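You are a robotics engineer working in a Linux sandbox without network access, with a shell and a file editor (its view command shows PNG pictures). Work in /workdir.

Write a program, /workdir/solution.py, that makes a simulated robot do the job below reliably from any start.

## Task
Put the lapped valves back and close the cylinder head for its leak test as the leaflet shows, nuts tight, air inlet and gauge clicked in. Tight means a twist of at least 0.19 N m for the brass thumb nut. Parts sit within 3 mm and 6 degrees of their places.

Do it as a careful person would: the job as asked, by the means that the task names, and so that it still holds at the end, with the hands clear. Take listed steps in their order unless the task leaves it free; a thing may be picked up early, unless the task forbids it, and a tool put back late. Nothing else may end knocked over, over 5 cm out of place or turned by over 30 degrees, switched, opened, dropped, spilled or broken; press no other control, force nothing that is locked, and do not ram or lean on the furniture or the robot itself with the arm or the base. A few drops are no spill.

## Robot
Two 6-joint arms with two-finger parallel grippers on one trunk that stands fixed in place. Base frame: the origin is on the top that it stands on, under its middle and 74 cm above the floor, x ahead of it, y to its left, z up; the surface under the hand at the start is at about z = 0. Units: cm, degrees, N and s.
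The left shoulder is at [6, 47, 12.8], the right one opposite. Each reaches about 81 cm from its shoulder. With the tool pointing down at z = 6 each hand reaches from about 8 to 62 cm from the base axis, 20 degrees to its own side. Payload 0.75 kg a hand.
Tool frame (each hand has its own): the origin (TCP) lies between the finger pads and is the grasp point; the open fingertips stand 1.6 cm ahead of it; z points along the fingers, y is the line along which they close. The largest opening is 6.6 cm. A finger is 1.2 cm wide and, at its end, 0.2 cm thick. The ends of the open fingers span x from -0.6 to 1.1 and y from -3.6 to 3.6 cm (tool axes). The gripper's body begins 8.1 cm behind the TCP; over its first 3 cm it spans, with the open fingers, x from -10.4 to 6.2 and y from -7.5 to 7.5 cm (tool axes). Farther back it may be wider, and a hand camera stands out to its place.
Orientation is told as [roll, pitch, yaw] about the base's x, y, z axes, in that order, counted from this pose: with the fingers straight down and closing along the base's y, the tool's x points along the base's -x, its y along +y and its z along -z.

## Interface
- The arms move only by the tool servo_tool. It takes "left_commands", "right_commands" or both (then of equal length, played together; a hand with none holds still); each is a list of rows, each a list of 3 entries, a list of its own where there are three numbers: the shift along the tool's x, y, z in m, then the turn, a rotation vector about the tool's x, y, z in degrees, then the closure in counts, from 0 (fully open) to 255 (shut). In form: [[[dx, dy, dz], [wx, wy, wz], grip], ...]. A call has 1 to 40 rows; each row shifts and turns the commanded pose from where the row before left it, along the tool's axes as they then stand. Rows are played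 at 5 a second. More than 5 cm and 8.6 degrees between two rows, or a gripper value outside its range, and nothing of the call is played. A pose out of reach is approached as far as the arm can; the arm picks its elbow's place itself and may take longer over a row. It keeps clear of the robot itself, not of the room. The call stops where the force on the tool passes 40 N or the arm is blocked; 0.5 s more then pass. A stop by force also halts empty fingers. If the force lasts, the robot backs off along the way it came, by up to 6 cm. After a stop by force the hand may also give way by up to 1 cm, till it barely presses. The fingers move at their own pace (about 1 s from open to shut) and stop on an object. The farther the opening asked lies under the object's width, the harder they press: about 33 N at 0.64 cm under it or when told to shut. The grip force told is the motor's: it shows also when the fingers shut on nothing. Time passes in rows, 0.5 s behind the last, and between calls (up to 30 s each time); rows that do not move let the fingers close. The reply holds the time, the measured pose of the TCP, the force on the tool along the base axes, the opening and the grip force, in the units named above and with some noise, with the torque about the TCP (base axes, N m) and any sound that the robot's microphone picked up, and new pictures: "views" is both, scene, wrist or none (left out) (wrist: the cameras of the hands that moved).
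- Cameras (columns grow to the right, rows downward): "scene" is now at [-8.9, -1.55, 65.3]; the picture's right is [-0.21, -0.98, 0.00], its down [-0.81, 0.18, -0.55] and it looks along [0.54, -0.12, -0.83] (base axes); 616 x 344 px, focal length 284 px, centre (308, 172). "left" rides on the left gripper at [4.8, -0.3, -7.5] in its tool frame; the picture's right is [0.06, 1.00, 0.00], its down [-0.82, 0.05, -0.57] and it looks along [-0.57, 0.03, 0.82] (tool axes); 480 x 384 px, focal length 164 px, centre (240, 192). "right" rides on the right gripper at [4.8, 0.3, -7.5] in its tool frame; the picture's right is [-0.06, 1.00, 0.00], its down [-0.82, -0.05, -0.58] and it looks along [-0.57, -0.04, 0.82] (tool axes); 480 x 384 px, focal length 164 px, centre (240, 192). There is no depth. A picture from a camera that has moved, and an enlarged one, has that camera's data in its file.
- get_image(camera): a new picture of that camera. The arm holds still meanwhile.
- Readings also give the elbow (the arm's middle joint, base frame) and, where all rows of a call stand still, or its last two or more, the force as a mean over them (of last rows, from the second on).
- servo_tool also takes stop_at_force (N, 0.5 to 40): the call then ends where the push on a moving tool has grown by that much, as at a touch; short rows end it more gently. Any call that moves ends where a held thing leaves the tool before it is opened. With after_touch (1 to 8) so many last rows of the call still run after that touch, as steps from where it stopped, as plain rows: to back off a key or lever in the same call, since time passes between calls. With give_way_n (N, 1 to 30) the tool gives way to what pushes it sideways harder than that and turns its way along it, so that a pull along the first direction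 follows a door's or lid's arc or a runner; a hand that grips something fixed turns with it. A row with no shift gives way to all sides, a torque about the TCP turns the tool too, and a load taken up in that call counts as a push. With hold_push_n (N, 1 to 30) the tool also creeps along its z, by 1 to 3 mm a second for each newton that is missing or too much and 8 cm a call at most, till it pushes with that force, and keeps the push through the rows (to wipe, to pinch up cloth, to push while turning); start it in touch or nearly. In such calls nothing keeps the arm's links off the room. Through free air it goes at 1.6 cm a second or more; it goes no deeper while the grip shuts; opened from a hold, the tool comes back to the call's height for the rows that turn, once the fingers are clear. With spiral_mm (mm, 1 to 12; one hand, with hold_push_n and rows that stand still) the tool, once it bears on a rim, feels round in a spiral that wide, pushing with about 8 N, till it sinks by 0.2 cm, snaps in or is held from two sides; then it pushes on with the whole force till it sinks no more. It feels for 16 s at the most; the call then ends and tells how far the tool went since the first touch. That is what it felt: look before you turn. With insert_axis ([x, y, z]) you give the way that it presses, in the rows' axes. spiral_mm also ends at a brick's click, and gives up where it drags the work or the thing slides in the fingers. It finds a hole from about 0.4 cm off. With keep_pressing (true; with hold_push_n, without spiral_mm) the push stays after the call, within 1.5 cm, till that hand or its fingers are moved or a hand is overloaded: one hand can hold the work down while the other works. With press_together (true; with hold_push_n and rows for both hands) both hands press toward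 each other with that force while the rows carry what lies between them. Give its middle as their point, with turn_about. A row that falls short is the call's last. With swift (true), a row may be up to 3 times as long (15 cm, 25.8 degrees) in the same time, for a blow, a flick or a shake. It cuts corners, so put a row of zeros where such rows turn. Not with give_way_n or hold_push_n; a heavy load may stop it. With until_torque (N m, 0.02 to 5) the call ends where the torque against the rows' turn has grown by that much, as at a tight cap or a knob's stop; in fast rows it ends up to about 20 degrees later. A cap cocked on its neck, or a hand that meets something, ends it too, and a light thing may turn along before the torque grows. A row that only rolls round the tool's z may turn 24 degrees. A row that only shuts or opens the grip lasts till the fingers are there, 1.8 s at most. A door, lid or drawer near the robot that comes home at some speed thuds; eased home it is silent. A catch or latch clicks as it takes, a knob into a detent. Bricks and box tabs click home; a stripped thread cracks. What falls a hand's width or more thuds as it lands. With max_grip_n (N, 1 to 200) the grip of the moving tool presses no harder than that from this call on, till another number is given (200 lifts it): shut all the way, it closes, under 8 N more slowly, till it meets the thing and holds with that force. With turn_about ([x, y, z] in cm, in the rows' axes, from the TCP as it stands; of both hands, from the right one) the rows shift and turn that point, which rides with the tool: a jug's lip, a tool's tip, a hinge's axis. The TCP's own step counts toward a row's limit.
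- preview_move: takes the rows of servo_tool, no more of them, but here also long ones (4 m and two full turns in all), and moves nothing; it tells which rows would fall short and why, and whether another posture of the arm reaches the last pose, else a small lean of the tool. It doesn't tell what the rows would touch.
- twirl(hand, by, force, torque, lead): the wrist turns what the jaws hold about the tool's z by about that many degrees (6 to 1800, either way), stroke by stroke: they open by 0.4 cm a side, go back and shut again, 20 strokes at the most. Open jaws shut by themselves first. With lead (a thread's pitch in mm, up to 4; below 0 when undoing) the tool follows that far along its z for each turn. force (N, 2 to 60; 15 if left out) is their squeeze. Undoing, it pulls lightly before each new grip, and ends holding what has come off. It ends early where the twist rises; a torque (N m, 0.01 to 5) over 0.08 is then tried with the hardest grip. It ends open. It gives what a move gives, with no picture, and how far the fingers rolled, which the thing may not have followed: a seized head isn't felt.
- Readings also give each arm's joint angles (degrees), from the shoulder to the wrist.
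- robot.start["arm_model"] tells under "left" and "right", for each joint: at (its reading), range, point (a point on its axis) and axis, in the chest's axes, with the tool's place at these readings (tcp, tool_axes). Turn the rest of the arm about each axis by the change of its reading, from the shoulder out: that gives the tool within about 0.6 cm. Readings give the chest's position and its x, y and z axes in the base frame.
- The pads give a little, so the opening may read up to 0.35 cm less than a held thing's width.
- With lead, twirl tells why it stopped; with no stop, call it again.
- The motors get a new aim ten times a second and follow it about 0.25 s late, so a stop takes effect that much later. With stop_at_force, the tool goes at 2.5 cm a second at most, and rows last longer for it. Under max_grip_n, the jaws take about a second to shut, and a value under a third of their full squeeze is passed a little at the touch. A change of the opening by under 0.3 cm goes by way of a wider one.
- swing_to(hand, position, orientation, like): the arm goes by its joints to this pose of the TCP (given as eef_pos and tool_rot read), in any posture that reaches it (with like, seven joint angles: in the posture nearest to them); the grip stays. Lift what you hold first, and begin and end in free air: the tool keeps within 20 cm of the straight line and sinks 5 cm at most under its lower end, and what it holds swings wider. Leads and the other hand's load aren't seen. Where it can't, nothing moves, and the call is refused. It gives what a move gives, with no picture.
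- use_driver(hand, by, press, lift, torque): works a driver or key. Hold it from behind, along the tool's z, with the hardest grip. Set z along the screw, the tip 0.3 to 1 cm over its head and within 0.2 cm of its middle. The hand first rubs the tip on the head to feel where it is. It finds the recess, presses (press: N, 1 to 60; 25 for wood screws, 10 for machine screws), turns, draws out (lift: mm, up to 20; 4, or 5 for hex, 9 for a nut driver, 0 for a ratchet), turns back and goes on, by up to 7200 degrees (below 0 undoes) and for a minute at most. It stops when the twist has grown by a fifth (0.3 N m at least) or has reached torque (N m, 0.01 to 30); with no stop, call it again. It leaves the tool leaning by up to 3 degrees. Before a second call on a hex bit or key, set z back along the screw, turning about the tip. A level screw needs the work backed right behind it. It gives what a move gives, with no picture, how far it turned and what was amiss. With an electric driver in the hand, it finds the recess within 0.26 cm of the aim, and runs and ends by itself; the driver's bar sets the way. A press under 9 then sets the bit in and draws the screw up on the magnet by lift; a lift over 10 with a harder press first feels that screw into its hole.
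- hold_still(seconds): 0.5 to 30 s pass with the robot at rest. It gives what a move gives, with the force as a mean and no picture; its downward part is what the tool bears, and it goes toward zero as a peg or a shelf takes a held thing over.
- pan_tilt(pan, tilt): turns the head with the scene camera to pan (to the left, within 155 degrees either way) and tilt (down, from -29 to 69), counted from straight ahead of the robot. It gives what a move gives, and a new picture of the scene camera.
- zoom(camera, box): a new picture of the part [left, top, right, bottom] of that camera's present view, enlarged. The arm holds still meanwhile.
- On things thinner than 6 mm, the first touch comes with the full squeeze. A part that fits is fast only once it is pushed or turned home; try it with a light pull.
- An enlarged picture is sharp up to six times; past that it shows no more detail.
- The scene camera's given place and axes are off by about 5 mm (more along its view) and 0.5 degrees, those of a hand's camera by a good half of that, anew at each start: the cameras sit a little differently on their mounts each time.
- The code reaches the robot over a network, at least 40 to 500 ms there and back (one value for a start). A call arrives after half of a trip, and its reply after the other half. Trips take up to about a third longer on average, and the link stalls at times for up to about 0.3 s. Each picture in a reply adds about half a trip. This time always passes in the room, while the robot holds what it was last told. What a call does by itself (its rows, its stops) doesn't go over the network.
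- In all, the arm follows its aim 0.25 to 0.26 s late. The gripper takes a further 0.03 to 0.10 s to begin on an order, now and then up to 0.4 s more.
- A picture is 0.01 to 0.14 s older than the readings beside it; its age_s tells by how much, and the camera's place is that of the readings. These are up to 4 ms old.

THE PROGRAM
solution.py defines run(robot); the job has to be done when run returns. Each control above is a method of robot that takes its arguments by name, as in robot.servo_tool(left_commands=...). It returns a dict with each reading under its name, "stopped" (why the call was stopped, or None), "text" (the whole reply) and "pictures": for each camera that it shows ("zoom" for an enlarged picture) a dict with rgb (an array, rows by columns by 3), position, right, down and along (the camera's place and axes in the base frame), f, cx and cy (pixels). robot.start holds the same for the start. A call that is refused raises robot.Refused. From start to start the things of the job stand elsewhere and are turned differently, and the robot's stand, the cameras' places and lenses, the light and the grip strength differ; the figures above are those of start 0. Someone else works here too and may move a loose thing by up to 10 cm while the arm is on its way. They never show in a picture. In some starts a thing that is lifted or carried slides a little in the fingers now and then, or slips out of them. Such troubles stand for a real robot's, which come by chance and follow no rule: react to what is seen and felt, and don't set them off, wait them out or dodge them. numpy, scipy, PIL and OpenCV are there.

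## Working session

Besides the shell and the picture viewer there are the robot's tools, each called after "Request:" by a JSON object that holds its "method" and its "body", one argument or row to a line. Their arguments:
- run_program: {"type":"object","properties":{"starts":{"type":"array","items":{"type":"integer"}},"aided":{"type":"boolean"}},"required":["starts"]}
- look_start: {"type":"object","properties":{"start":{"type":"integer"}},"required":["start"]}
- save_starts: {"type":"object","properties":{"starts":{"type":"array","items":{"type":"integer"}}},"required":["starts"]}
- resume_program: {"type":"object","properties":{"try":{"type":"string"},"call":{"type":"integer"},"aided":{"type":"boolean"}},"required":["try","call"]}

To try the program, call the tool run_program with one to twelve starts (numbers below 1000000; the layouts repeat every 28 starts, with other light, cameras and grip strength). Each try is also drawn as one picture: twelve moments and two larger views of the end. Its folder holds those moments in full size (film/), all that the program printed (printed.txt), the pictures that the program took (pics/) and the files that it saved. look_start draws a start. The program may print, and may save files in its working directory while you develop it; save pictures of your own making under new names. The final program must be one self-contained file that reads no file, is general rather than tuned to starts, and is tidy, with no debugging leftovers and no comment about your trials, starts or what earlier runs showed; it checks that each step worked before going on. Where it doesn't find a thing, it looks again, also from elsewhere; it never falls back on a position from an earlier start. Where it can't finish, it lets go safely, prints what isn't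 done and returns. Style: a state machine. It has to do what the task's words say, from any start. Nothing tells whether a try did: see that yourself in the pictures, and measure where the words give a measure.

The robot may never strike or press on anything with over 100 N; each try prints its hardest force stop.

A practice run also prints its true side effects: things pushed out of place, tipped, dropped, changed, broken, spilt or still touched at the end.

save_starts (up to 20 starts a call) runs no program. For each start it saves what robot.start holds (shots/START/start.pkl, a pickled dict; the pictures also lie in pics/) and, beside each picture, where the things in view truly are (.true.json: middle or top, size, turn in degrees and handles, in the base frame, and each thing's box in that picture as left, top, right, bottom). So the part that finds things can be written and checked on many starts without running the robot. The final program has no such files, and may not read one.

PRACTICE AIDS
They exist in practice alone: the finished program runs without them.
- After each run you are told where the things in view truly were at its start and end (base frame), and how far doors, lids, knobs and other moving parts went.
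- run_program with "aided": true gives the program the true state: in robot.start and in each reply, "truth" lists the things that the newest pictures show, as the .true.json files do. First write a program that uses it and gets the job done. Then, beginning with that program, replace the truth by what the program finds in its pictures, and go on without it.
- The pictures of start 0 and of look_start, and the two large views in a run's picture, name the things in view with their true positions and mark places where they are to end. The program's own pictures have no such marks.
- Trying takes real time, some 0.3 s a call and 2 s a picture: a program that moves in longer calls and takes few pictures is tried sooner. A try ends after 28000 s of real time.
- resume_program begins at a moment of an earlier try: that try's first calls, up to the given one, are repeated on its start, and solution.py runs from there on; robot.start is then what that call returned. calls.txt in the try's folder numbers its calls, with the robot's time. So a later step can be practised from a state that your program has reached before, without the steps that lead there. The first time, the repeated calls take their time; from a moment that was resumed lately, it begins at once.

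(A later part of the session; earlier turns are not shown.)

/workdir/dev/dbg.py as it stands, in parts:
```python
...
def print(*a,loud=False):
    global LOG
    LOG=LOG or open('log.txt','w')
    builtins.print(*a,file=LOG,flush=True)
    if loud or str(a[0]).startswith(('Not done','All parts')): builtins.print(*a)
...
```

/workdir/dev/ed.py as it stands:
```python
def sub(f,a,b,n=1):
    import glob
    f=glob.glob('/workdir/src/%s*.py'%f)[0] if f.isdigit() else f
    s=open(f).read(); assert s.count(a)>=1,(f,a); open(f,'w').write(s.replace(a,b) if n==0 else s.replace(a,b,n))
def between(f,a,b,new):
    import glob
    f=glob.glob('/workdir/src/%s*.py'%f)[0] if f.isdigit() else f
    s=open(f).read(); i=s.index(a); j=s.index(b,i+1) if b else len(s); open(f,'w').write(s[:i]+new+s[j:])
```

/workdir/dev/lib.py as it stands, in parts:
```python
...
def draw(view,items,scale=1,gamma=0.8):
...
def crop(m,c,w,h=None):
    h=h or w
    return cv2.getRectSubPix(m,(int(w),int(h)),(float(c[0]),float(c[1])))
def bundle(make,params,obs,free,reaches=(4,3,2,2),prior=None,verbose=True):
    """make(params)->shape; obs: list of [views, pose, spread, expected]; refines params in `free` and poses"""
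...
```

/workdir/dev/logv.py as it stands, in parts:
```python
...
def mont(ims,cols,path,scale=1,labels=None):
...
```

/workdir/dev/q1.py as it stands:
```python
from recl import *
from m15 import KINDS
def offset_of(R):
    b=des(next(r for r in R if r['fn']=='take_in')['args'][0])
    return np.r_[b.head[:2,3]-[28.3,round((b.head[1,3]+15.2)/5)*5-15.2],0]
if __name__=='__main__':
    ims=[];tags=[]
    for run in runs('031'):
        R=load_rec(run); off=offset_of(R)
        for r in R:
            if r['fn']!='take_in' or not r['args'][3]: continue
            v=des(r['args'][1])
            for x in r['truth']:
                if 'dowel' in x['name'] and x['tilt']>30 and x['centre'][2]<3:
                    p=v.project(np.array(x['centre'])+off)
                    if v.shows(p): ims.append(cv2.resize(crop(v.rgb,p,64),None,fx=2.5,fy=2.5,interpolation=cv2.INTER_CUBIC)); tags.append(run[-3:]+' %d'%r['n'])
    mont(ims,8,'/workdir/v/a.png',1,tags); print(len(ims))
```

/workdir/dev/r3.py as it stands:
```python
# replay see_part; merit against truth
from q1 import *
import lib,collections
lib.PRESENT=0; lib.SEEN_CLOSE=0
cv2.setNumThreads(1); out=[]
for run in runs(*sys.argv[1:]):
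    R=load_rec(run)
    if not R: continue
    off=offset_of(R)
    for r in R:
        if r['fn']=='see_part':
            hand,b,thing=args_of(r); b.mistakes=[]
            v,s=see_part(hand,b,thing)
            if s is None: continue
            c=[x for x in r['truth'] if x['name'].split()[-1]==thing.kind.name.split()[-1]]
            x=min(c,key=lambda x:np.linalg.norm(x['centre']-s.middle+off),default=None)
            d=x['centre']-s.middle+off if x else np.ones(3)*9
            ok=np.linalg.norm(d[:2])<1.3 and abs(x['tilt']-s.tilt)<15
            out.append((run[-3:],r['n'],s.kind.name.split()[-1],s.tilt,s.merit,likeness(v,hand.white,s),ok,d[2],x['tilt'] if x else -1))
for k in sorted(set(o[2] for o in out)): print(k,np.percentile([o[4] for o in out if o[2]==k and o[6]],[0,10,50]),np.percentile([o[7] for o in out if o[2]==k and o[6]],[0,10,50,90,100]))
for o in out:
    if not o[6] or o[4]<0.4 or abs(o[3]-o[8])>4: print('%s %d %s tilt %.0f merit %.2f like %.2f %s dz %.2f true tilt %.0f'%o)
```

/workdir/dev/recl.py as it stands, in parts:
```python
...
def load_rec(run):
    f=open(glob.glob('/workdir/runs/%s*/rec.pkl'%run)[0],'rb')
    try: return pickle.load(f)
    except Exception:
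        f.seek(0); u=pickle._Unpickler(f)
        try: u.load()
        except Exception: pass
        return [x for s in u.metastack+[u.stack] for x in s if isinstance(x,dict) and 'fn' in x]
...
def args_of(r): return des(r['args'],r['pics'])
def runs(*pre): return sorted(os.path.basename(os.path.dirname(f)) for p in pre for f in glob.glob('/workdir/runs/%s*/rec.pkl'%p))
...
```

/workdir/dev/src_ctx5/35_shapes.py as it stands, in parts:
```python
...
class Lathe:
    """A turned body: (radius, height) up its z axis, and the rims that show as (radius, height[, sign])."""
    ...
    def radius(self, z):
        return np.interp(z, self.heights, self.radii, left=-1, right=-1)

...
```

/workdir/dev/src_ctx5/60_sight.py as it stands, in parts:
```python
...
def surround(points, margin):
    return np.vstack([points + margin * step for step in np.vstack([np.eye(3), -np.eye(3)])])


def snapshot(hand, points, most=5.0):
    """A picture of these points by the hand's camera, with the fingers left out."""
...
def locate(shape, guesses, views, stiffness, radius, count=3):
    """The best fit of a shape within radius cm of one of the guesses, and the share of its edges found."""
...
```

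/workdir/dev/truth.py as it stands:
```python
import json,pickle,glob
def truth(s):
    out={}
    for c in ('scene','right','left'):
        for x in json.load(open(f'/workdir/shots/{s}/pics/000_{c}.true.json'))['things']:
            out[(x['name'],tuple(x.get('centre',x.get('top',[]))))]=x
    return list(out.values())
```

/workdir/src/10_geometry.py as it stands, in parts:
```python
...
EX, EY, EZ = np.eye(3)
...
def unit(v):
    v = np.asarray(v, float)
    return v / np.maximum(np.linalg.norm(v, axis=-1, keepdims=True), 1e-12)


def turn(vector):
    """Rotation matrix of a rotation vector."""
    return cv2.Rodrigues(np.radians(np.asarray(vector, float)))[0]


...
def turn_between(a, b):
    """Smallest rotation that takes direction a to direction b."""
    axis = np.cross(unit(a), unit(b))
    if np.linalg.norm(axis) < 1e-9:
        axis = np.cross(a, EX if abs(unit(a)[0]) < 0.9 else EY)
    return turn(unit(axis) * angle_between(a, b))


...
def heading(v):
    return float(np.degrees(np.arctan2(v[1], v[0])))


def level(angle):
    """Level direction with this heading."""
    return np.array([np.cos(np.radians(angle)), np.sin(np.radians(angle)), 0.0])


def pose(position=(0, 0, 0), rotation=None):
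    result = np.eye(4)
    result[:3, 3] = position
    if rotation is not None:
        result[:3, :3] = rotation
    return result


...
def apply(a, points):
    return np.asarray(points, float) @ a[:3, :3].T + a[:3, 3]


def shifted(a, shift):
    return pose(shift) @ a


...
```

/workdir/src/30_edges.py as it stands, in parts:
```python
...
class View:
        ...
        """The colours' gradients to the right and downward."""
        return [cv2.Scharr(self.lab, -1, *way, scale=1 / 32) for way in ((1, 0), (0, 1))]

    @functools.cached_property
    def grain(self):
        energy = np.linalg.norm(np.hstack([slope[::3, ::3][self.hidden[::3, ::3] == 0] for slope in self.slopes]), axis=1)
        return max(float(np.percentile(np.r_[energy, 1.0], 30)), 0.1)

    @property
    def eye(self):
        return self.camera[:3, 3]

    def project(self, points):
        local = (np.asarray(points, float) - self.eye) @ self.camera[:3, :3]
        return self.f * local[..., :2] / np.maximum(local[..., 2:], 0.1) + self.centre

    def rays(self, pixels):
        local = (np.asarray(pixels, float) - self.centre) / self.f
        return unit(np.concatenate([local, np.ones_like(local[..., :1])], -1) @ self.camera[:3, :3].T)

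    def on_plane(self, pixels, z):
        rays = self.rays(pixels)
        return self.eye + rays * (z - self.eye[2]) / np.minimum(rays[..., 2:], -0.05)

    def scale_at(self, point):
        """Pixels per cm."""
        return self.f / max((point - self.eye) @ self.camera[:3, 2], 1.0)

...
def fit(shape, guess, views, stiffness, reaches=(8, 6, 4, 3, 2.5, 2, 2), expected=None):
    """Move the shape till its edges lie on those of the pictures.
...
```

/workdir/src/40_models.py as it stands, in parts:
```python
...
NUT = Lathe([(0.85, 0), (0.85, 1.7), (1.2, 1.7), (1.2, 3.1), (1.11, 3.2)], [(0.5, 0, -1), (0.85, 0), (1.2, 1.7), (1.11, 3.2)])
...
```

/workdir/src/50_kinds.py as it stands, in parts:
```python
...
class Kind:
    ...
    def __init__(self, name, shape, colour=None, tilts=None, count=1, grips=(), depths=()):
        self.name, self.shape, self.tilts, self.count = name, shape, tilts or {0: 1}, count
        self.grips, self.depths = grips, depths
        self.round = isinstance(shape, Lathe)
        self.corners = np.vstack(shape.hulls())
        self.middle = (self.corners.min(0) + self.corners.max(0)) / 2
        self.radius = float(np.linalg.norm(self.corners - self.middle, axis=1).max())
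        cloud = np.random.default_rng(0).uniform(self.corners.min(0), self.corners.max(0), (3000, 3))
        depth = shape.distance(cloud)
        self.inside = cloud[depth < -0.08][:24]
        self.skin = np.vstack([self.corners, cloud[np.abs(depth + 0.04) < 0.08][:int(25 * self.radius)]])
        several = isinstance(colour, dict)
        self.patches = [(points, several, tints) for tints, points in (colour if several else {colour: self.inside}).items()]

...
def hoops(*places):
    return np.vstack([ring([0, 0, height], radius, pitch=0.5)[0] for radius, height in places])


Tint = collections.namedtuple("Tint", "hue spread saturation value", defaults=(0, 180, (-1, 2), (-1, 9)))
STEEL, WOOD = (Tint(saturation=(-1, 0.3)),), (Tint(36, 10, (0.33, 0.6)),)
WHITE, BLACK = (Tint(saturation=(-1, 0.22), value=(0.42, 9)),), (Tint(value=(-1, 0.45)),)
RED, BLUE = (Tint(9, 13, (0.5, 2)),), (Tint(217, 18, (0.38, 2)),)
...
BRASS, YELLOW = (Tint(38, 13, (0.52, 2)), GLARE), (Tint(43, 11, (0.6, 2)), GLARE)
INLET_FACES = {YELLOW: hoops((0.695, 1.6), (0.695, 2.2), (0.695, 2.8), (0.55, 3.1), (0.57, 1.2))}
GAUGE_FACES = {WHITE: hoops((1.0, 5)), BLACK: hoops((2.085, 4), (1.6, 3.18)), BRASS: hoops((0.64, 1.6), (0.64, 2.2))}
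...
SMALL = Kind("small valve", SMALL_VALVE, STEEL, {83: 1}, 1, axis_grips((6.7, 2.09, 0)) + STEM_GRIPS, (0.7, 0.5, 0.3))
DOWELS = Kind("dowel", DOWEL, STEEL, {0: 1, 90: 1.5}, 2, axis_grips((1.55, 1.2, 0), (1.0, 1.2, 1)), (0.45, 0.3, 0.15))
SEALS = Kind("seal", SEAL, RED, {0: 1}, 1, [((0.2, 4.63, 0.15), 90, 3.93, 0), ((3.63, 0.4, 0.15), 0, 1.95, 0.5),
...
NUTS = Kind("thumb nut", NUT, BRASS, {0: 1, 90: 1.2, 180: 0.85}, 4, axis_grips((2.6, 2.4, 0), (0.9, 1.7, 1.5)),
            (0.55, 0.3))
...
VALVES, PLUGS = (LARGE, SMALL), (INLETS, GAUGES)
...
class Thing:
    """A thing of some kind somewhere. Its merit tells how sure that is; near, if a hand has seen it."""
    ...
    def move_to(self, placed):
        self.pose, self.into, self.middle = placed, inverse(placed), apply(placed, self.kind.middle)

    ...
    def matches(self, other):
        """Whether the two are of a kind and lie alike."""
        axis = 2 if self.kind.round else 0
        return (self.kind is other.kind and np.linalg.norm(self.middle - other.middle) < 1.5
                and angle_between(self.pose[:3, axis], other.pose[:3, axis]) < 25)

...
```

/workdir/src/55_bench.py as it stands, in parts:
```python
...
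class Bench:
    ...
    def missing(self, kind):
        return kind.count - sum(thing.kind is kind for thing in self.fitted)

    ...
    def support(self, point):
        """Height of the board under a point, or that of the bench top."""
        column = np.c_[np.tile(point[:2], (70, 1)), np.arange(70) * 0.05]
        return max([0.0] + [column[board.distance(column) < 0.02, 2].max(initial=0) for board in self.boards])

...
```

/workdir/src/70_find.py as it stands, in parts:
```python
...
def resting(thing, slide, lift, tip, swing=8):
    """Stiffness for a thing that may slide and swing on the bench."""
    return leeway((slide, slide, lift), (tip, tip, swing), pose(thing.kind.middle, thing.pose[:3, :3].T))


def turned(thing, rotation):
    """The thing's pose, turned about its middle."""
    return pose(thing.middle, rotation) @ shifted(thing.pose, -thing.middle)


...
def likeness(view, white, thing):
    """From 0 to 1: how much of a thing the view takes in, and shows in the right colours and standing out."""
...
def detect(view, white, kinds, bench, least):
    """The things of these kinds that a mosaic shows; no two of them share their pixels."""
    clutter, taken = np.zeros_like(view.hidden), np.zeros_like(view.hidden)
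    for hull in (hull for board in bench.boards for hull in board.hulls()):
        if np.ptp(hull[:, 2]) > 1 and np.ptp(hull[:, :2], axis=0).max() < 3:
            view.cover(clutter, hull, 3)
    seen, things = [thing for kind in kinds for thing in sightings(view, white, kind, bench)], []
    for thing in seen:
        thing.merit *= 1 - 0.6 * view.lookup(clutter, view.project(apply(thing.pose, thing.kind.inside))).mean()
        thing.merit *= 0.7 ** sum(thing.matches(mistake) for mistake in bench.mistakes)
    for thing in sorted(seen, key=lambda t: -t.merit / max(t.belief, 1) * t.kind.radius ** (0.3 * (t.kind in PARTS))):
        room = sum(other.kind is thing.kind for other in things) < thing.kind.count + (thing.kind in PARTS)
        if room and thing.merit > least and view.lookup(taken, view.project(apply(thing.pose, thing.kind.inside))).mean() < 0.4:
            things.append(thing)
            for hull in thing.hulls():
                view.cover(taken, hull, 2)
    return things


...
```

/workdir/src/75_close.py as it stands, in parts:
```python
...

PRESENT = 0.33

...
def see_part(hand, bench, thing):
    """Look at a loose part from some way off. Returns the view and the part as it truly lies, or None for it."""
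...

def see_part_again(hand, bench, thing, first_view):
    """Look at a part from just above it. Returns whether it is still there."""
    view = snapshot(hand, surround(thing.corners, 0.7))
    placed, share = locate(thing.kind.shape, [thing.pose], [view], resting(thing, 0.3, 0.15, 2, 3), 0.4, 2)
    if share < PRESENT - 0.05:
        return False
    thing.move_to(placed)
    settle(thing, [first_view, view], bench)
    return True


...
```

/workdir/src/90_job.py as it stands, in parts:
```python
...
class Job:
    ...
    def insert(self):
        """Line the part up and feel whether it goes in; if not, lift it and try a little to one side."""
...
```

```bash
cat /tmp/bash_jobs.1000/0a6d562f000b/stdout; cd /workdir/dev; cp ../v/a.png ../v/b.png; python3 r3.py 030 031
```

```text
True [4.39 3.73]
False [13.81  3.83]
('dowel', 'lie', False)    n=  0 merit - | false  10 0.45 0.55 0.57
('dowel', 'lie', True)     n= 12 merit 0.30 0.44 0.50 | false   8 0.43 0.53 0.60
('dowel', 'up', False)     n= 76 merit 0.32 0.47 0.60 | false   0 -
('dowel', 'up', True)      n=  7 merit 0.54 0.56 0.65 | false   2 0.34 0.35 0.35
('gauge', 'lie', False)    n=  6 merit 0.46 0.46 0.53 | false   1 0.44 0.44 0.44
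('gauge', 'lie', True)     n= 11 merit 0.41 0.43 0.62 | false   0 -
('gauge', 'up', False)     n= 27 merit 0.62 0.65 0.72 | false   0 -
('gauge', 'up', True)      n=  8 merit 0.63 0.68 0.77 | false   0 -
('inlet', 'flip', True)    n=  0 merit - | false   1 0.53 0.53 0.53
('inlet', 'lie', False)    n=  1 merit 0.51 0.51 0.51 | false   0 -
('inlet', 'lie', True)     n= 11 merit 0.39 0.45 0.47 | false   6 0.35 0.39 0.39
('inlet', 'up', False)     n= 27 merit 0.59 0.61 0.66 | false   0 -
('inlet', 'up', True)      n= 13 merit 0.50 0.51 0.58 | false   2 0.50 0.52 0.52
('nut', 'flip', False)     n=  2 merit 0.56 0.57 0.58 | false   0 -
('nut', 'flip', True)      n=  3 merit 0.34 0.37 0.49 | false   0 -
('nut', 'lie', False)      n=  2 merit 0.67 0.67 0.67 | false   9 0.33 0.39 0.39
('nut', 'lie', True)       n= 14 merit 0.43 0.44 0.51 | false  10 0.40 0.47 0.50
('nut', 'up', False)       n=140 merit 0.47 0.53 0.59 | false   0 -
('nut', 'up', True)        n= 41 merit 0.42 0.53 0.57 | false   1 0.43 0.43 0.43
('plate', 'up', False)     n= 39 merit 0.53 0.60 0.74 | false   0 -
('plate', 'up', True)      n= 15 merit 0.48 0.56 0.71 | false   1 0.30 0.30 0.30
('seal', 'up', False)      n= 41 merit 0.77 0.80 0.84 | false   0 -
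('seal', 'up', True)       n=  2 merit 0.89 0.90 0.93 | false   3 0.34 0.39 0.41
('valve', 'lie', False)    n= 72 merit 0.34 0.46 0.53 | false  21 0.31 0.35 0.37
('valve', 'lie', True)     n= 18 merit 0.37 0.41 0.46 | false  54 0.33 0.40 0.44
Counter({('brass thumb nut', True, True): 4, ('yellow air inlet', True, True): 2, ('hollow dowel', True, True): 1})
dowel [0.33 0.43 0.53] [-0.63 -0.53 -0.02  0.06  0.19]
gauge [0.26 0.45 0.7 ] [-0.15 -0.12  0.    0.04  0.05]
inlet [0.65 0.66 0.71] [0.08 0.1  0.12 0.14 0.14]
nut [0.35 0.51 0.58] [-0.1  -0.03  0.09  0.14  0.16]
plate [0.78 0.82 0.86] [-0.11 -0.05  0.14  0.22  0.24]
seal [0.89 0.91 0.93] [0.05 0.06 0.07 0.1  0.11]
valve [0.35 0.38 0.55] [-0.69 -0.24 -0.06 -0.01  0.27]
t85 2 valve tilt 71 merit 0.49 like 1.00 False dz -0.24 true tilt 88
t85 3 valve tilt 85 merit 0.39 like 0.79 True dz 0.27 true tilt 88
t88 10 valve tilt 75 merit 0.38 like 1.00 True dz -0.05 true tilt 76
t88 14 valve tilt 78 merit 0.40 like 1.00 True dz -0.50 true tilt 83
t88 82 nut tilt 90 merit 0.35 like 1.00 True dz 0.02 true tilt 90
t88 100 gauge tilt 88 merit 0.07 like 0.30 False dz 0.12 true tilt 90
t88 110 gauge tilt 99 merit 0.01 like 0.12 False dz -0.23 true tilt 90
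t88 117 gauge tilt 88 merit 0.02 like 0.08 False dz -0.52 true tilt 90
t88 131 gauge tilt 94 merit 0.04 like 0.18 False dz -0.19 true tilt 90
t88 138 gauge tilt 105 merit 0.04 like 0.20 False dz -0.53 true tilt 90
t89 24 dowel tilt 0 merit 0.33 like 0.47 True dz -0.03 true tilt 0
t89 99 gauge tilt 180 merit 0.06 like 0.45 False dz -0.40 true tilt 90
t89 133 gauge tilt 89 merit 0.04 like 0.30 False dz 11.82 true tilt 0
t89 140 gauge tilt 100 merit 0.04 like 0.30 False dz 12.26 true tilt 0
t90 102 inlet tilt 180 merit 0.57 like 1.00 False dz 0.16 true tilt 0
t91 3 valve tilt 90 merit 0.24 like 0.99 False dz -0.45 true tilt 83
t92 2 valve tilt 82 merit 0.36 like 1.00 True dz -0.21 true tilt 83
t92 3 valve tilt 75 merit 0.35 like 1.00 True dz -0.69 true tilt 83
t92 36 plate tilt 0 merit 0.29 like 0.85 False dz 0.01 true tilt 0
117 2 dowel tilt 0 merit 0.37 like 0.57 True dz -0.00 true tilt 0
125 13 inlet tilt 180 merit 0.17 like 0.77 False dz -1.45 true tilt 90
127 17 gauge tilt 90 merit 0.26 like 0.39 True dz -0.12 true tilt 90
```

View /workdir/v/b.png

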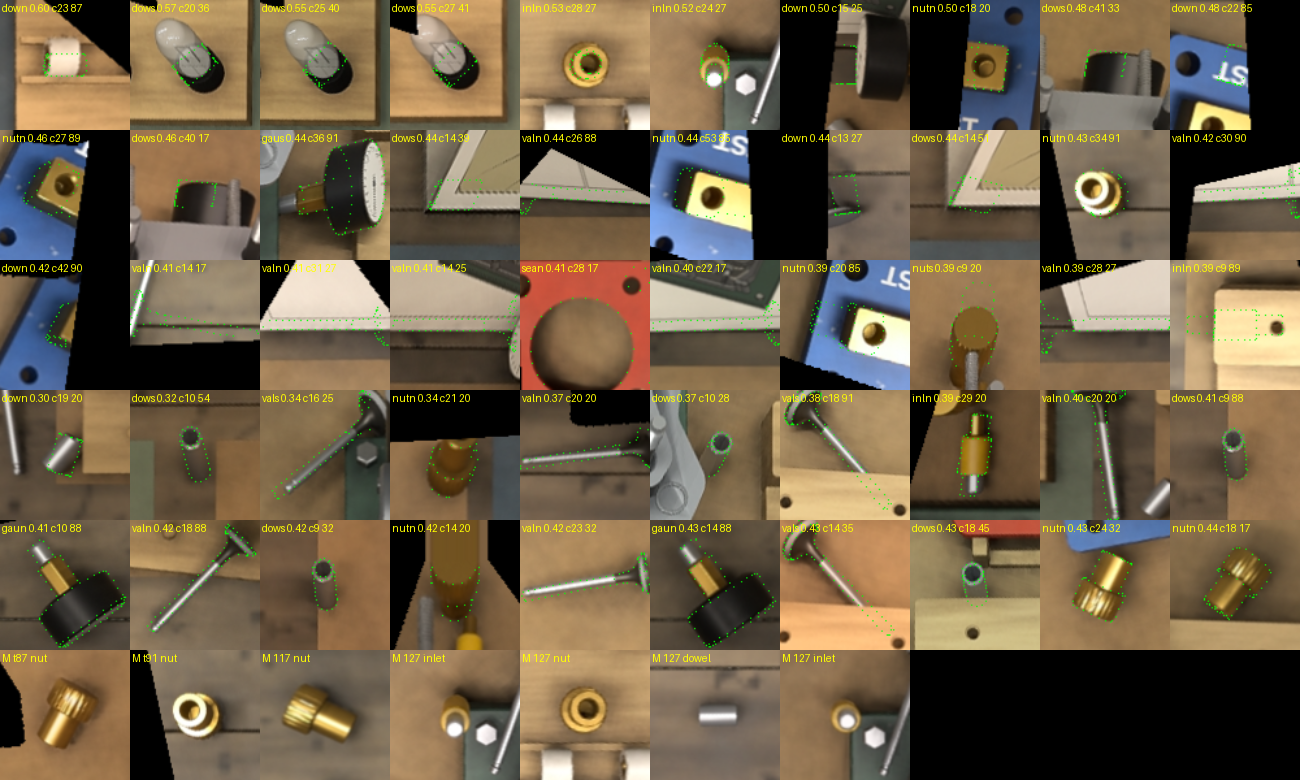

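```bash
cd /workdir/dev; cat > r4.py <<'E'
from q1 import *
import lib
lib.PRESENT=0; lib.SEEN_CLOSE=0
ims=[];tags=[]
for a in sys.argv[1:]:
    run,ns=a.split(':'); ns=list(map(int,ns.split(',')))
    for r in load_rec(run):
        if r['fn']=='see_part' and r['n'] in ns:
            hand,b,thing=args_of(r); b.mistakes=[]; t0=thing.tilt; v,s=see_part(hand,b,thing)
            ims.append(draw(v,[(s.kind.shape,s.pose)])); tags.append('%s %d %s t%.0f->%.0f %.2f'%(run[-2:],r['n'],s.kind.name,t0,s.tilt,s.merit))
mont(ims,3,'/workdir/v/a.png',0.95,tags)
E
python3 r4.py 030_start85:2 030_start88:14,100 030_start91:3 030_start92:2,3 030_start90:102 031_start127:17 030_start89:24
```

```text
(no output)
```

View /workdir/v/a.png

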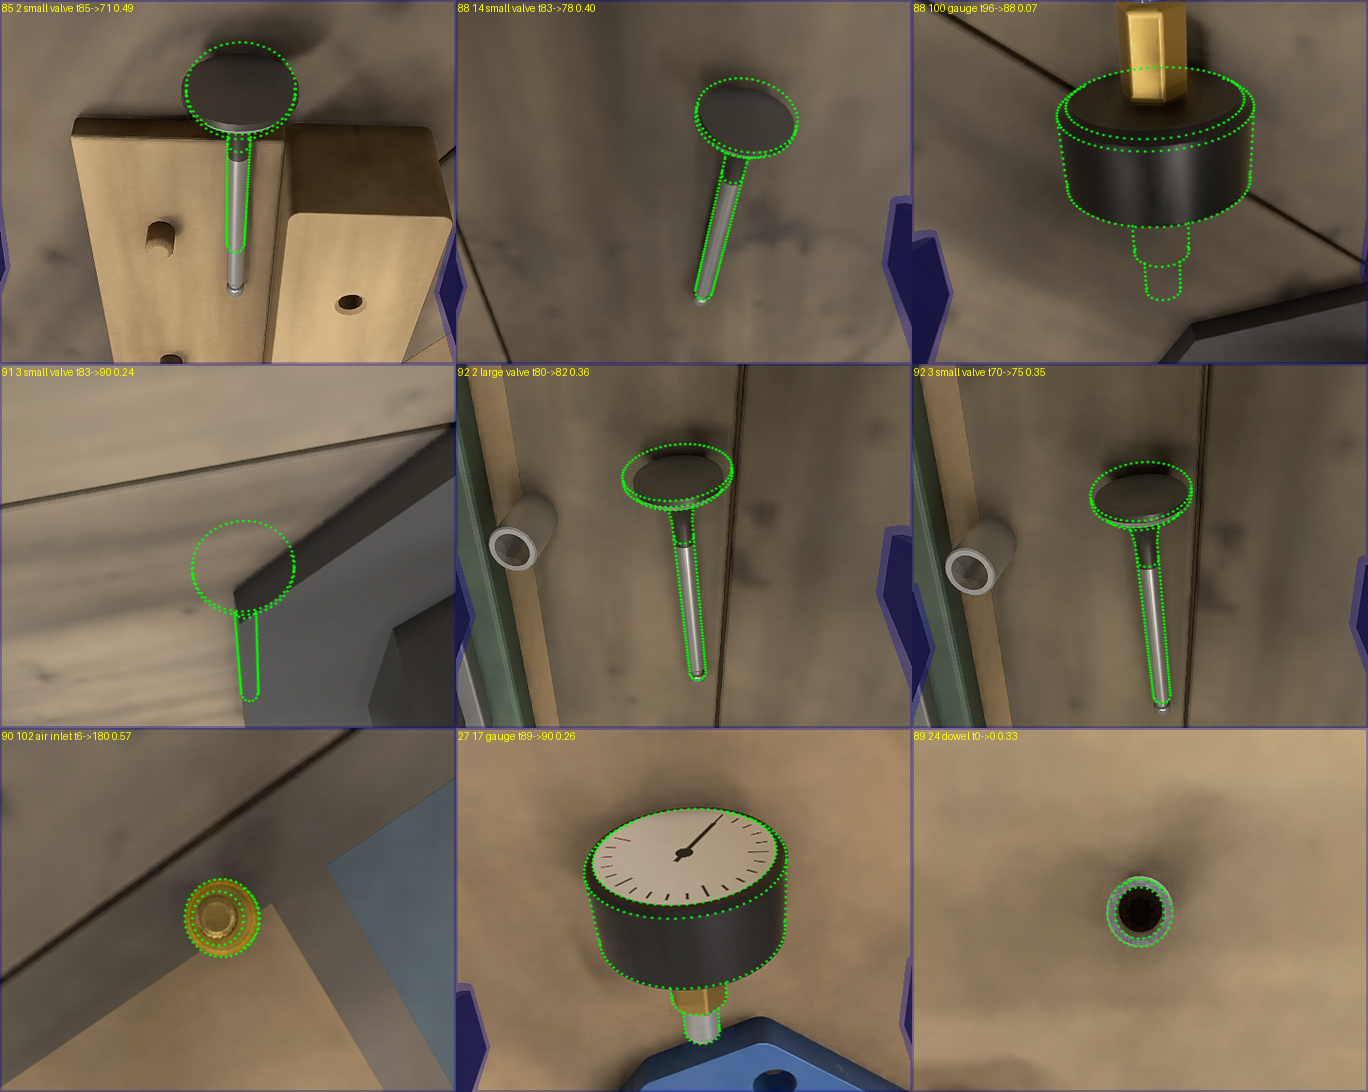

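```bash
cd /workdir; cat > /tmp/e.py <<'E'
import sys; sys.path.insert(0,'/workdir/dev')
from ed import *
between('75','PRESENT = 0.33','def see_part_again(','''PRESENT = 0.32


def straightened(thing):
    """The thing's pose, tipped to the nearest of the tilts at which it rests on a level top."""
    tilt, axis = np.radians(thing.usual_tilt), thing.pose[:3, 2]
    return turned(thing, turn_between(axis, level(heading(axis)) * np.sin(tilt) + EZ * np.cos(tilt)))


def dropped(thing, bench):
    """The pose in which the thing would come to rest on what is under it."""
    kind, placed = thing.kind, straightened(thing)
    if thing.usual_tilt in (0, 180):
        return shifted(placed, EZ * (bench.support(thing.middle) - apply(placed, kind.corners)[:, 2].min()))
    along = np.linspace(0.02, kind.shape.heights[-1] - 0.02, 18)
    least = kind.shape.radius(along) + [bench.support(point) for point in apply(placed, np.outer(along, EZ))]
    slope = min(np.arange(-0.5, 0.5, 0.01), key=lambda slope: (least - slope * (along - kind.centre[2])).max())
    axis = placed[:3, 2]
    placed = turned(Thing(kind, placed), turn_between(axis, level(heading(axis)) + slope * EZ))
    return shifted(placed, EZ * (least - apply(placed, np.outer(along, EZ))[:, 2]).max())


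def settle(thing, views, bench):
    """Fit a thing again: at rest on its support, straight but higher or lower, or anyhow; the first is likeliest."""
    kind, view, fits = thing.kind, views[-1], []
    for belief, guess, lift, tip in [(1, dropped(thing, bench), 0.12, 0.6), (0.92, straightened(thing), 0.6, 0.6),
                                     (0.84, thing.pose, 0.6, 6)]:
        middle = apply(guess, kind.middle)
        guess = shifted(guess, view.on_plane(view.project(thing.middle), middle[2]) - middle)
        placed, share = locate(kind.shape, [guess], views, resting(thing, 1, lift, tip), 0.35, 2)
        fits.append((belief * share * (0.5 if apply(placed, kind.corners)[:, 2].min() < -0.45 else 1), placed, share))
    _, placed, share = max(fits, key=lambda entry: entry[0])
    thing.move_to(placed)
    return share


def likely_poses(thing, bench):
    """Poses that a thing seen from afar might truly have."""
    axis, rest = thing.pose[:3, 2], Thing(thing.kind, dropped(thing, bench))
    if thing.usual_tilt in (0, 180):
        swings = (0,) if thing.kind.round else (0, -5, 5)
        return [turned(Thing(thing.kind, straightened(thing)), turn(EZ * swing)) for swing in swings]
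    across = unit(np.cross(EZ, axis))
    return [turned(start, turn(EZ * swing + across * tip)) for swing in (0, -7, 7)
            for start, tip in ((rest, 0), (thing, 0), (thing, -10), (thing, 10))]


def end_for_end(thing):
    """The pose of a turned part with its ends changed over."""
    placed = thing.pose @ pose(thing.kind.middle, turn(180 * EX)) @ pose(-thing.kind.middle)
    return shifted(placed, (apply(thing.pose, thing.kind.centre) - apply(placed, thing.kind.centre)) * [1, 1, 0])


def see_part(hand, bench, thing):
    """Look at a loose part from some way off. Returns the view and the part as it truly lies, or None for it.

    The more often it has been sighted here, the less it takes to believe it.
    """
    view = snapshot(hand, surround(thing.corners, 2.0))
    kinds = [kind for kind in VALVES if bench.missing(kind)] if thing.kind in VALVES else [thing.kind]
    options = [Thing(kind, thing.pose, 1, True) for kind in kinds]
    if 180 in thing.kind.tilts:
        options.append(Thing(thing.kind, end_for_end(thing), 0.8 if thing.tilt < 135 else 1, True))
    for seen in options:
        tip = 2 if seen.usual_tilt in (0, 180) else 6
        seen.move_to(locate(seen.kind.shape, likely_poses(seen, bench), [view], resting(seen, 2.0, 0.6, tip), 2.0, 4)[0])
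        seen.merit *= settle(seen, [view], bench) * likeness(view, hand.white, seen) ** 0.5
    best = max(options, key=lambda seen: seen.merit)
    return view, best if best.merit > PRESENT * 0.8 ** sum(map(thing.matches, bench.mistakes)) else None


''')
sub('50','''        self.inside = cloud[depth < -0.08][:24]
''','''        self.inside, self.centre = cloud[depth < -0.08][:24], cloud[depth < 0].mean(0)
''')
sub('50','''    @property
    def belief(self):
        return self.kind.tilts[min(self.kind.tilts, key=lambda tilt: abs(tilt - self.tilt))]
''','''    @property
    def usual_tilt(self):
        return min(self.kind.tilts, key=lambda tilt: abs(tilt - self.tilt))

    @property
    def belief(self):
        return self.kind.tilts[self.usual_tilt]
''')
sub('50','{0: 1, 90: 1.5}','{0: 1, 90: 1.1}')
sub('50','INLET_FACES = {YELLOW: hoops((0.695, 1.6), (0.695, 2.2), (0.695, 2.8), (0.55, 3.1), (0.57, 1.2))}','''INLET_FACES = {YELLOW: hoops((0.695, 1.6), (0.695, 2.2), (0.695, 2.8), (0.55, 3.1), (0.57, 1.2)),
               STEEL: hoops((0.2, 0), (0.445, 0.5))}''')
sub('50','Tint(saturation=(-1, 0.22), value=(0.42, 9))','Tint(saturation=(-1, 0.3), value=(0.42, 9))')
sub('70','''        thing.merit *= 0.7 ** sum(thing.matches(mistake) for mistake in bench.mistakes)
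''','''        thing.merit *= 0.7 ** sum(map(thing.matches, bench.mistakes))
        if thing.kind is DOWELS and thing.usual_tilt and any(np.linalg.norm((thing.middle - at)[:2]) < 18 for at in bench.losses):
            thing.merit *= 1.35
''')
E
python3 /tmp/e.py; cd dev; time python3 r3.py 030 031; python3 r4.py 030_start85:2 030_start88:14,100 030_start91:3 030_start92:2,3 030_start90:102 031_start127:17 030_start89:24
```

```text
dowel [0.47 0.55 0.63] [-0.61 -0.4  -0.02  0.07  0.19]
gauge [0.38 0.52 0.71] [-0.22 -0.14  0.01  0.08  0.19]
inlet [0.66 0.67 0.71] [0.08 0.1  0.13 0.24 0.38]
nut [0.29 0.52 0.58] [-0.1  -0.03  0.09  0.16  0.29]
plate [0.85 0.86 0.89] [-0.11 -0.05  0.14  0.22  0.24]
seal [0.89 0.91 0.93] [0.05 0.06 0.07 0.1  0.11]
valve [0.44 0.5  0.6 ] [-0.36 -0.1  -0.05  0.08  0.22]
t88 82 nut tilt 80 merit 0.29 like 1.00 True dz 0.11 true tilt 90
t88 100 gauge tilt 90 merit 0.38 like 1.00 True dz 0.03 true tilt 90
t88 110 gauge tilt 90 merit 0.06 like 0.22 False dz -0.89 true tilt 90
t88 117 gauge tilt 87 merit 0.17 like 0.29 False dz 0.66 true tilt 90
t88 131 gauge tilt 62 merit 0.08 like 0.28 False dz -0.37 true tilt 90
t88 138 gauge tilt 105 merit 0.09 like 0.20 False dz 0.25 true tilt 90
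t89 99 gauge tilt 177 merit 0.10 like 0.66 False dz -0.49 true tilt 90
t89 133 gauge tilt 90 merit 0.11 like 0.30 False dz 11.82 true tilt 0
t89 140 gauge tilt 81 merit 0.10 like 0.55 False dz 12.68 true tilt 0
t91 3 valve tilt 82 merit 0.19 like 1.00 False dz -0.20 true tilt 83
t92 3 valve tilt 65 merit 0.47 like 0.88 False dz 0.68 true tilt 83
t92 36 plate tilt 0 merit 0.31 like 0.85 False dz 0.01 true tilt 0
125 13 inlet tilt 0 merit 0.19 like 0.90 False dz -1.81 true tilt 90
real	0m26.742s
user	0m26.633s
sys	0m0.203s
```

```bash
cd /workdir/dev; python3 r4.py 030_start85:2 030_start88:14,82,110,117 030_start92:2,3 030_start89:99 031_start125:13
```

```text
(no output)
```

View /workdir/v/a.png

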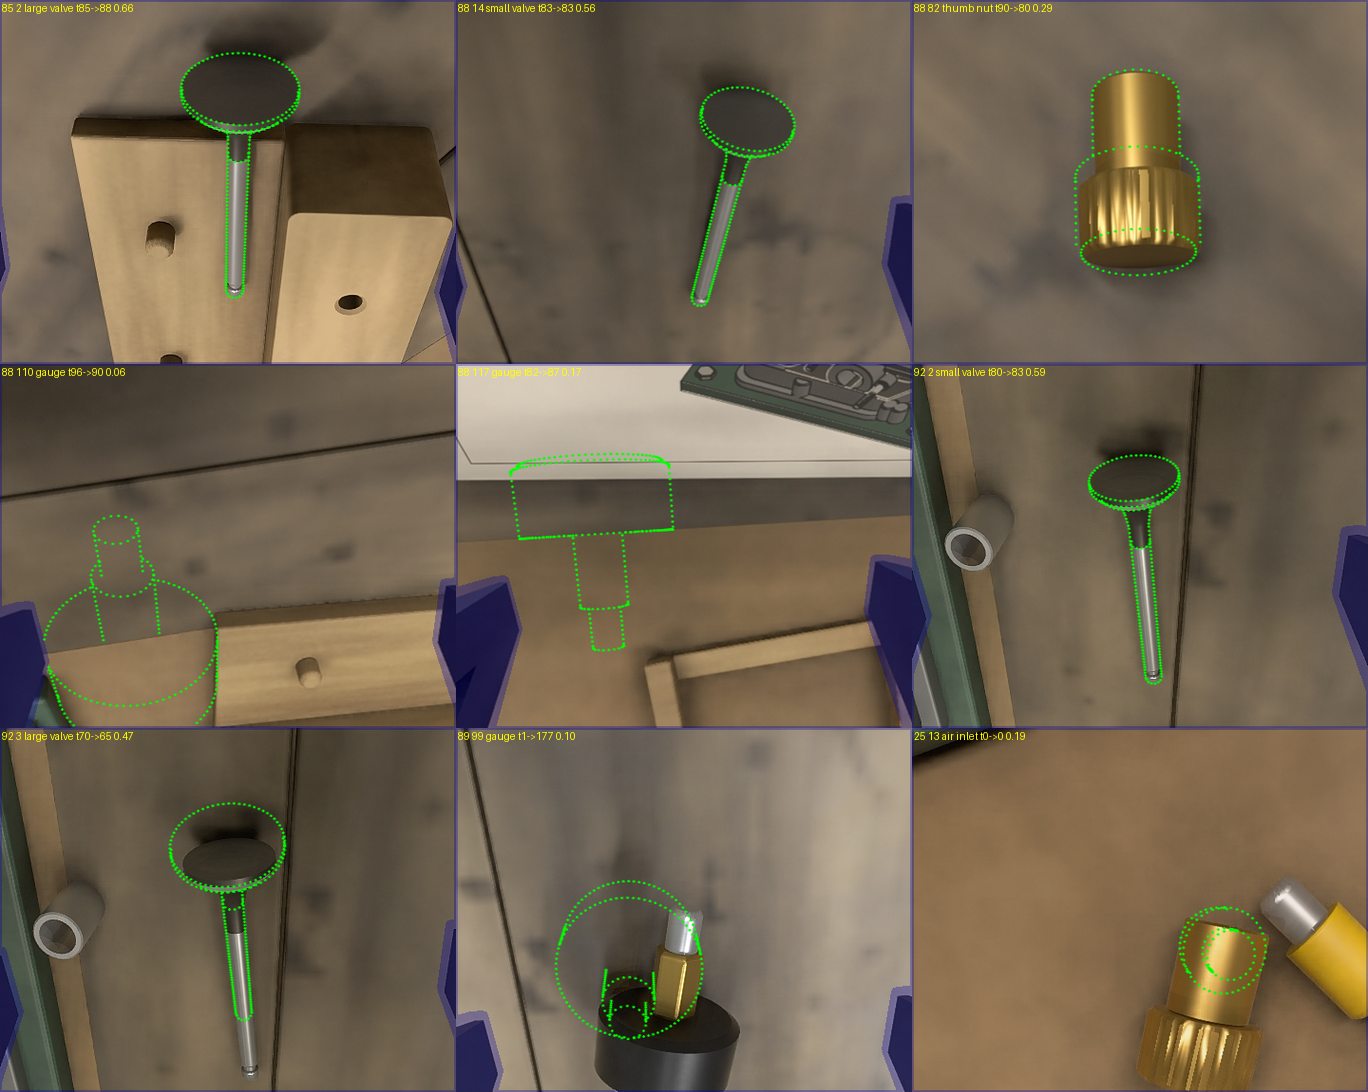

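```bash
cd /workdir/dev; cat > /tmp/a.py <<'E'
import sys; sys.path.insert(0,'/workdir/dev')
from q1 import *
ims=[];tags=[]
for run in runs('030','031'):
    R=load_rec(run)
    for r in R:
        if r['fn'] in('see_part','see_part_again') and r['args'][2][1]=='thumb nut':
            a=args_of(r); hand,b,thing=a[:3]
            x=min([x for x in r['truth'] if 'nut' in x['name'] and 'board' not in x['name']],key=lambda x:np.linalg.norm(x['centre']-thing.middle),default=None)
            if x is None or x['tilt']<45: continue
            v=snapshot(hand,thing.corners); p=dropped(thing,b)
            p,s=locate(NUT,[turned(Thing(NUTS,p),turn(EZ*k)) for k in (0,-5,5)],[v],resting(thing,1,.1,.3),1.0,4)
            w=4.2*v.scale_at(thing.middle)
            ims.append(cv2.resize(crop(draw(v,[(NUT,p)],2),v.project(apply(p,NUTS.middle))*2,2*w),(440,440))); tags.append('%s %d %.2f t%d'%(run[-3:],r['n'],s,x['tilt']))
mont(ims[:9],3,'/workdir/v/a.png',1,tags); print(len(ims))
E
python3 /tmp/a.py
```

```text
9
```

View /workdir/v/a.png

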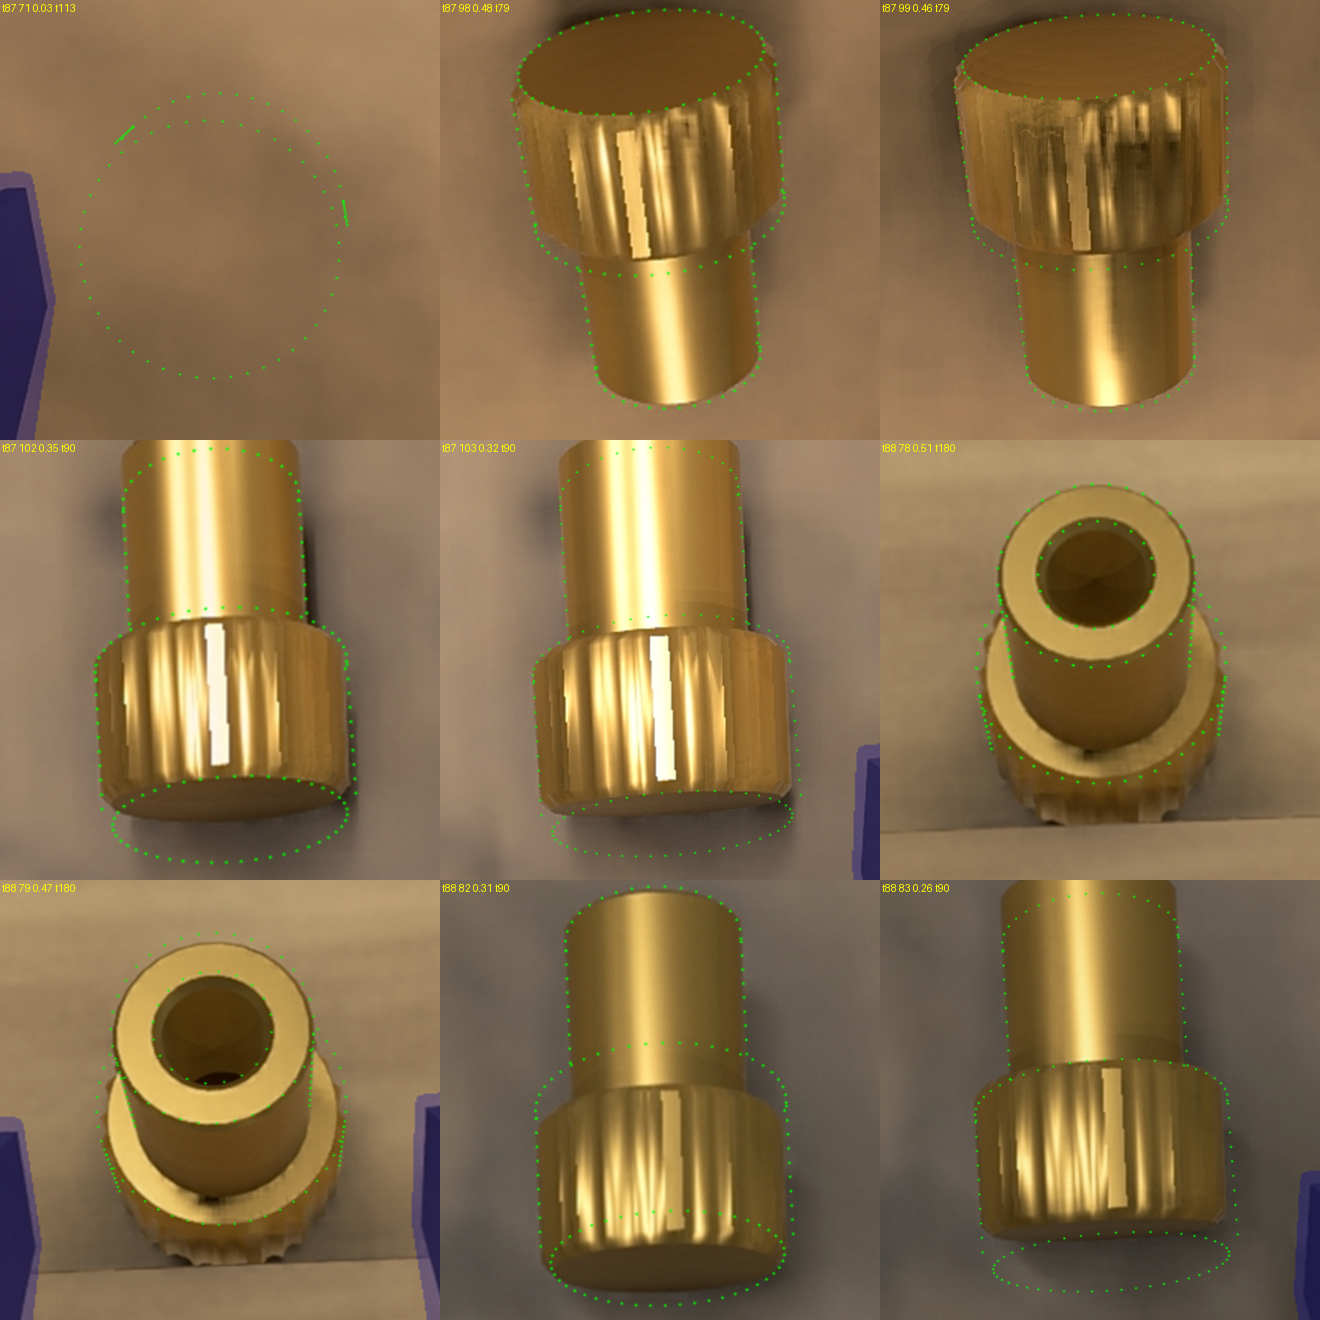

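```bash
cd /workdir/dev; cat > /tmp/a.py <<'E'
import sys; sys.path.insert(0,'/workdir/dev')
from q1 import *
def make(p): return Lathe([(p['rb'],0),(p['rb'],p['z1']),(p['r1'],p['z1']),(p['R'],p['z1']+0.1),(p['R'],3.1),(p['rt'],3.2)],[(p['ri'],0,-1),(p['rb'],0),(p['r1'],p['z1']),(p['rt'],3.2)])
P=dict(rb=.84,z1=1.8,r1=1.1,R=1.18,rt=1.1,ri=.5); obs=[]
for run in runs('030'):
    R=load_rec(run); k=0
    for r in R:
        if r['fn'] in('see_part','see_part_again') and r['args'][2][1]=='thumb nut':
            a=args_of(r); hand,b,thing=a[:3]
            x=min([x for x in r['truth'] if 'nut' in x['name'] and 'board' not in x['name']],key=lambda x:np.linalg.norm(x['centre']-thing.middle),default=None)
            if x is None or np.linalg.norm(x['centre']-thing.middle)>2.5 or x['tilt']==113: continue
            k+=1
            if x['tilt']<45 and k>3: continue
            v=snapshot(hand,thing.corners); ax=thing.pose[:3,2]; t=np.radians(x['tilt'])
            p=turned(thing,turn_between(ax,level(heading(ax))*np.sin(t)+EZ*np.cos(t))); p=shifted(p,EZ*(x['centre'][2]-0.08-thing.middle[2]))
            th=Thing(NUTS,p); p,s=locate(make(P),[turned(th,turn(EZ*k)) for k in (0,-5,5)],[v],resting(th,1,.2,.5),1.0,4)
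            obs.append([[v],p,resting(th,1,.2,.5),p,x['tilt']])
T=[o.pop() for o in obs]
print(len(obs)); P,sd=bundle(make,P,obs,list(P),(4,3,2,2)); print({k:round(v,3) for k,v in P.items()})
print([(round(t),round(fit(make(P),o[1],o[0],o[2])[1],2),round(fit(NUT,o[1],o[0],o[2])[1],2)) for t,o in zip(T,obs)])
E
python3 /tmp/a.py
```

```text
25
reach 4 share 0.680 max step 0.016
reach 3 share 0.715 max step 0.004
reach 2 share 0.721 max step 0.002
reach 2 share 0.722 max step 0.001
{'rb': np.float64(0.848), 'z1': np.float64(1.789), 'r1': np.float64(1.113), 'R': np.float64(1.201), 'rt': np.float64(1.107), 'ri': np.float64(0.517)}
[(0, 0.75, 0.65), (0, 0.71, 0.59), (0, 0.56, 0.53), (79, 0.7, 0.6), (79, 0.67, 0.57), (90, 0.77, 0.65), (90, 0.77, 0.64), (0, 0.67, 0.6), (0, 0.68, 0.56), (0, 0.78, 0.67), (180, 0.72, 0.5), (180, 0.72, 0.47), (90, 0.75, 0.62), (90, 0.71, 0.58), (0, 0.75, 0.64), (0, 0.79, 0.66), (0, 0.72, 0.6), (0, 0.75, 0.64), (0, 0.66, 0.53), (0, 0.67, 0.6), (0, 0.84, 0.72), (0, 0.77, 0.66), (0, 0.69, 0.53), (0, 0.67, 0.54), (0, 0.79, 0.64)]
```

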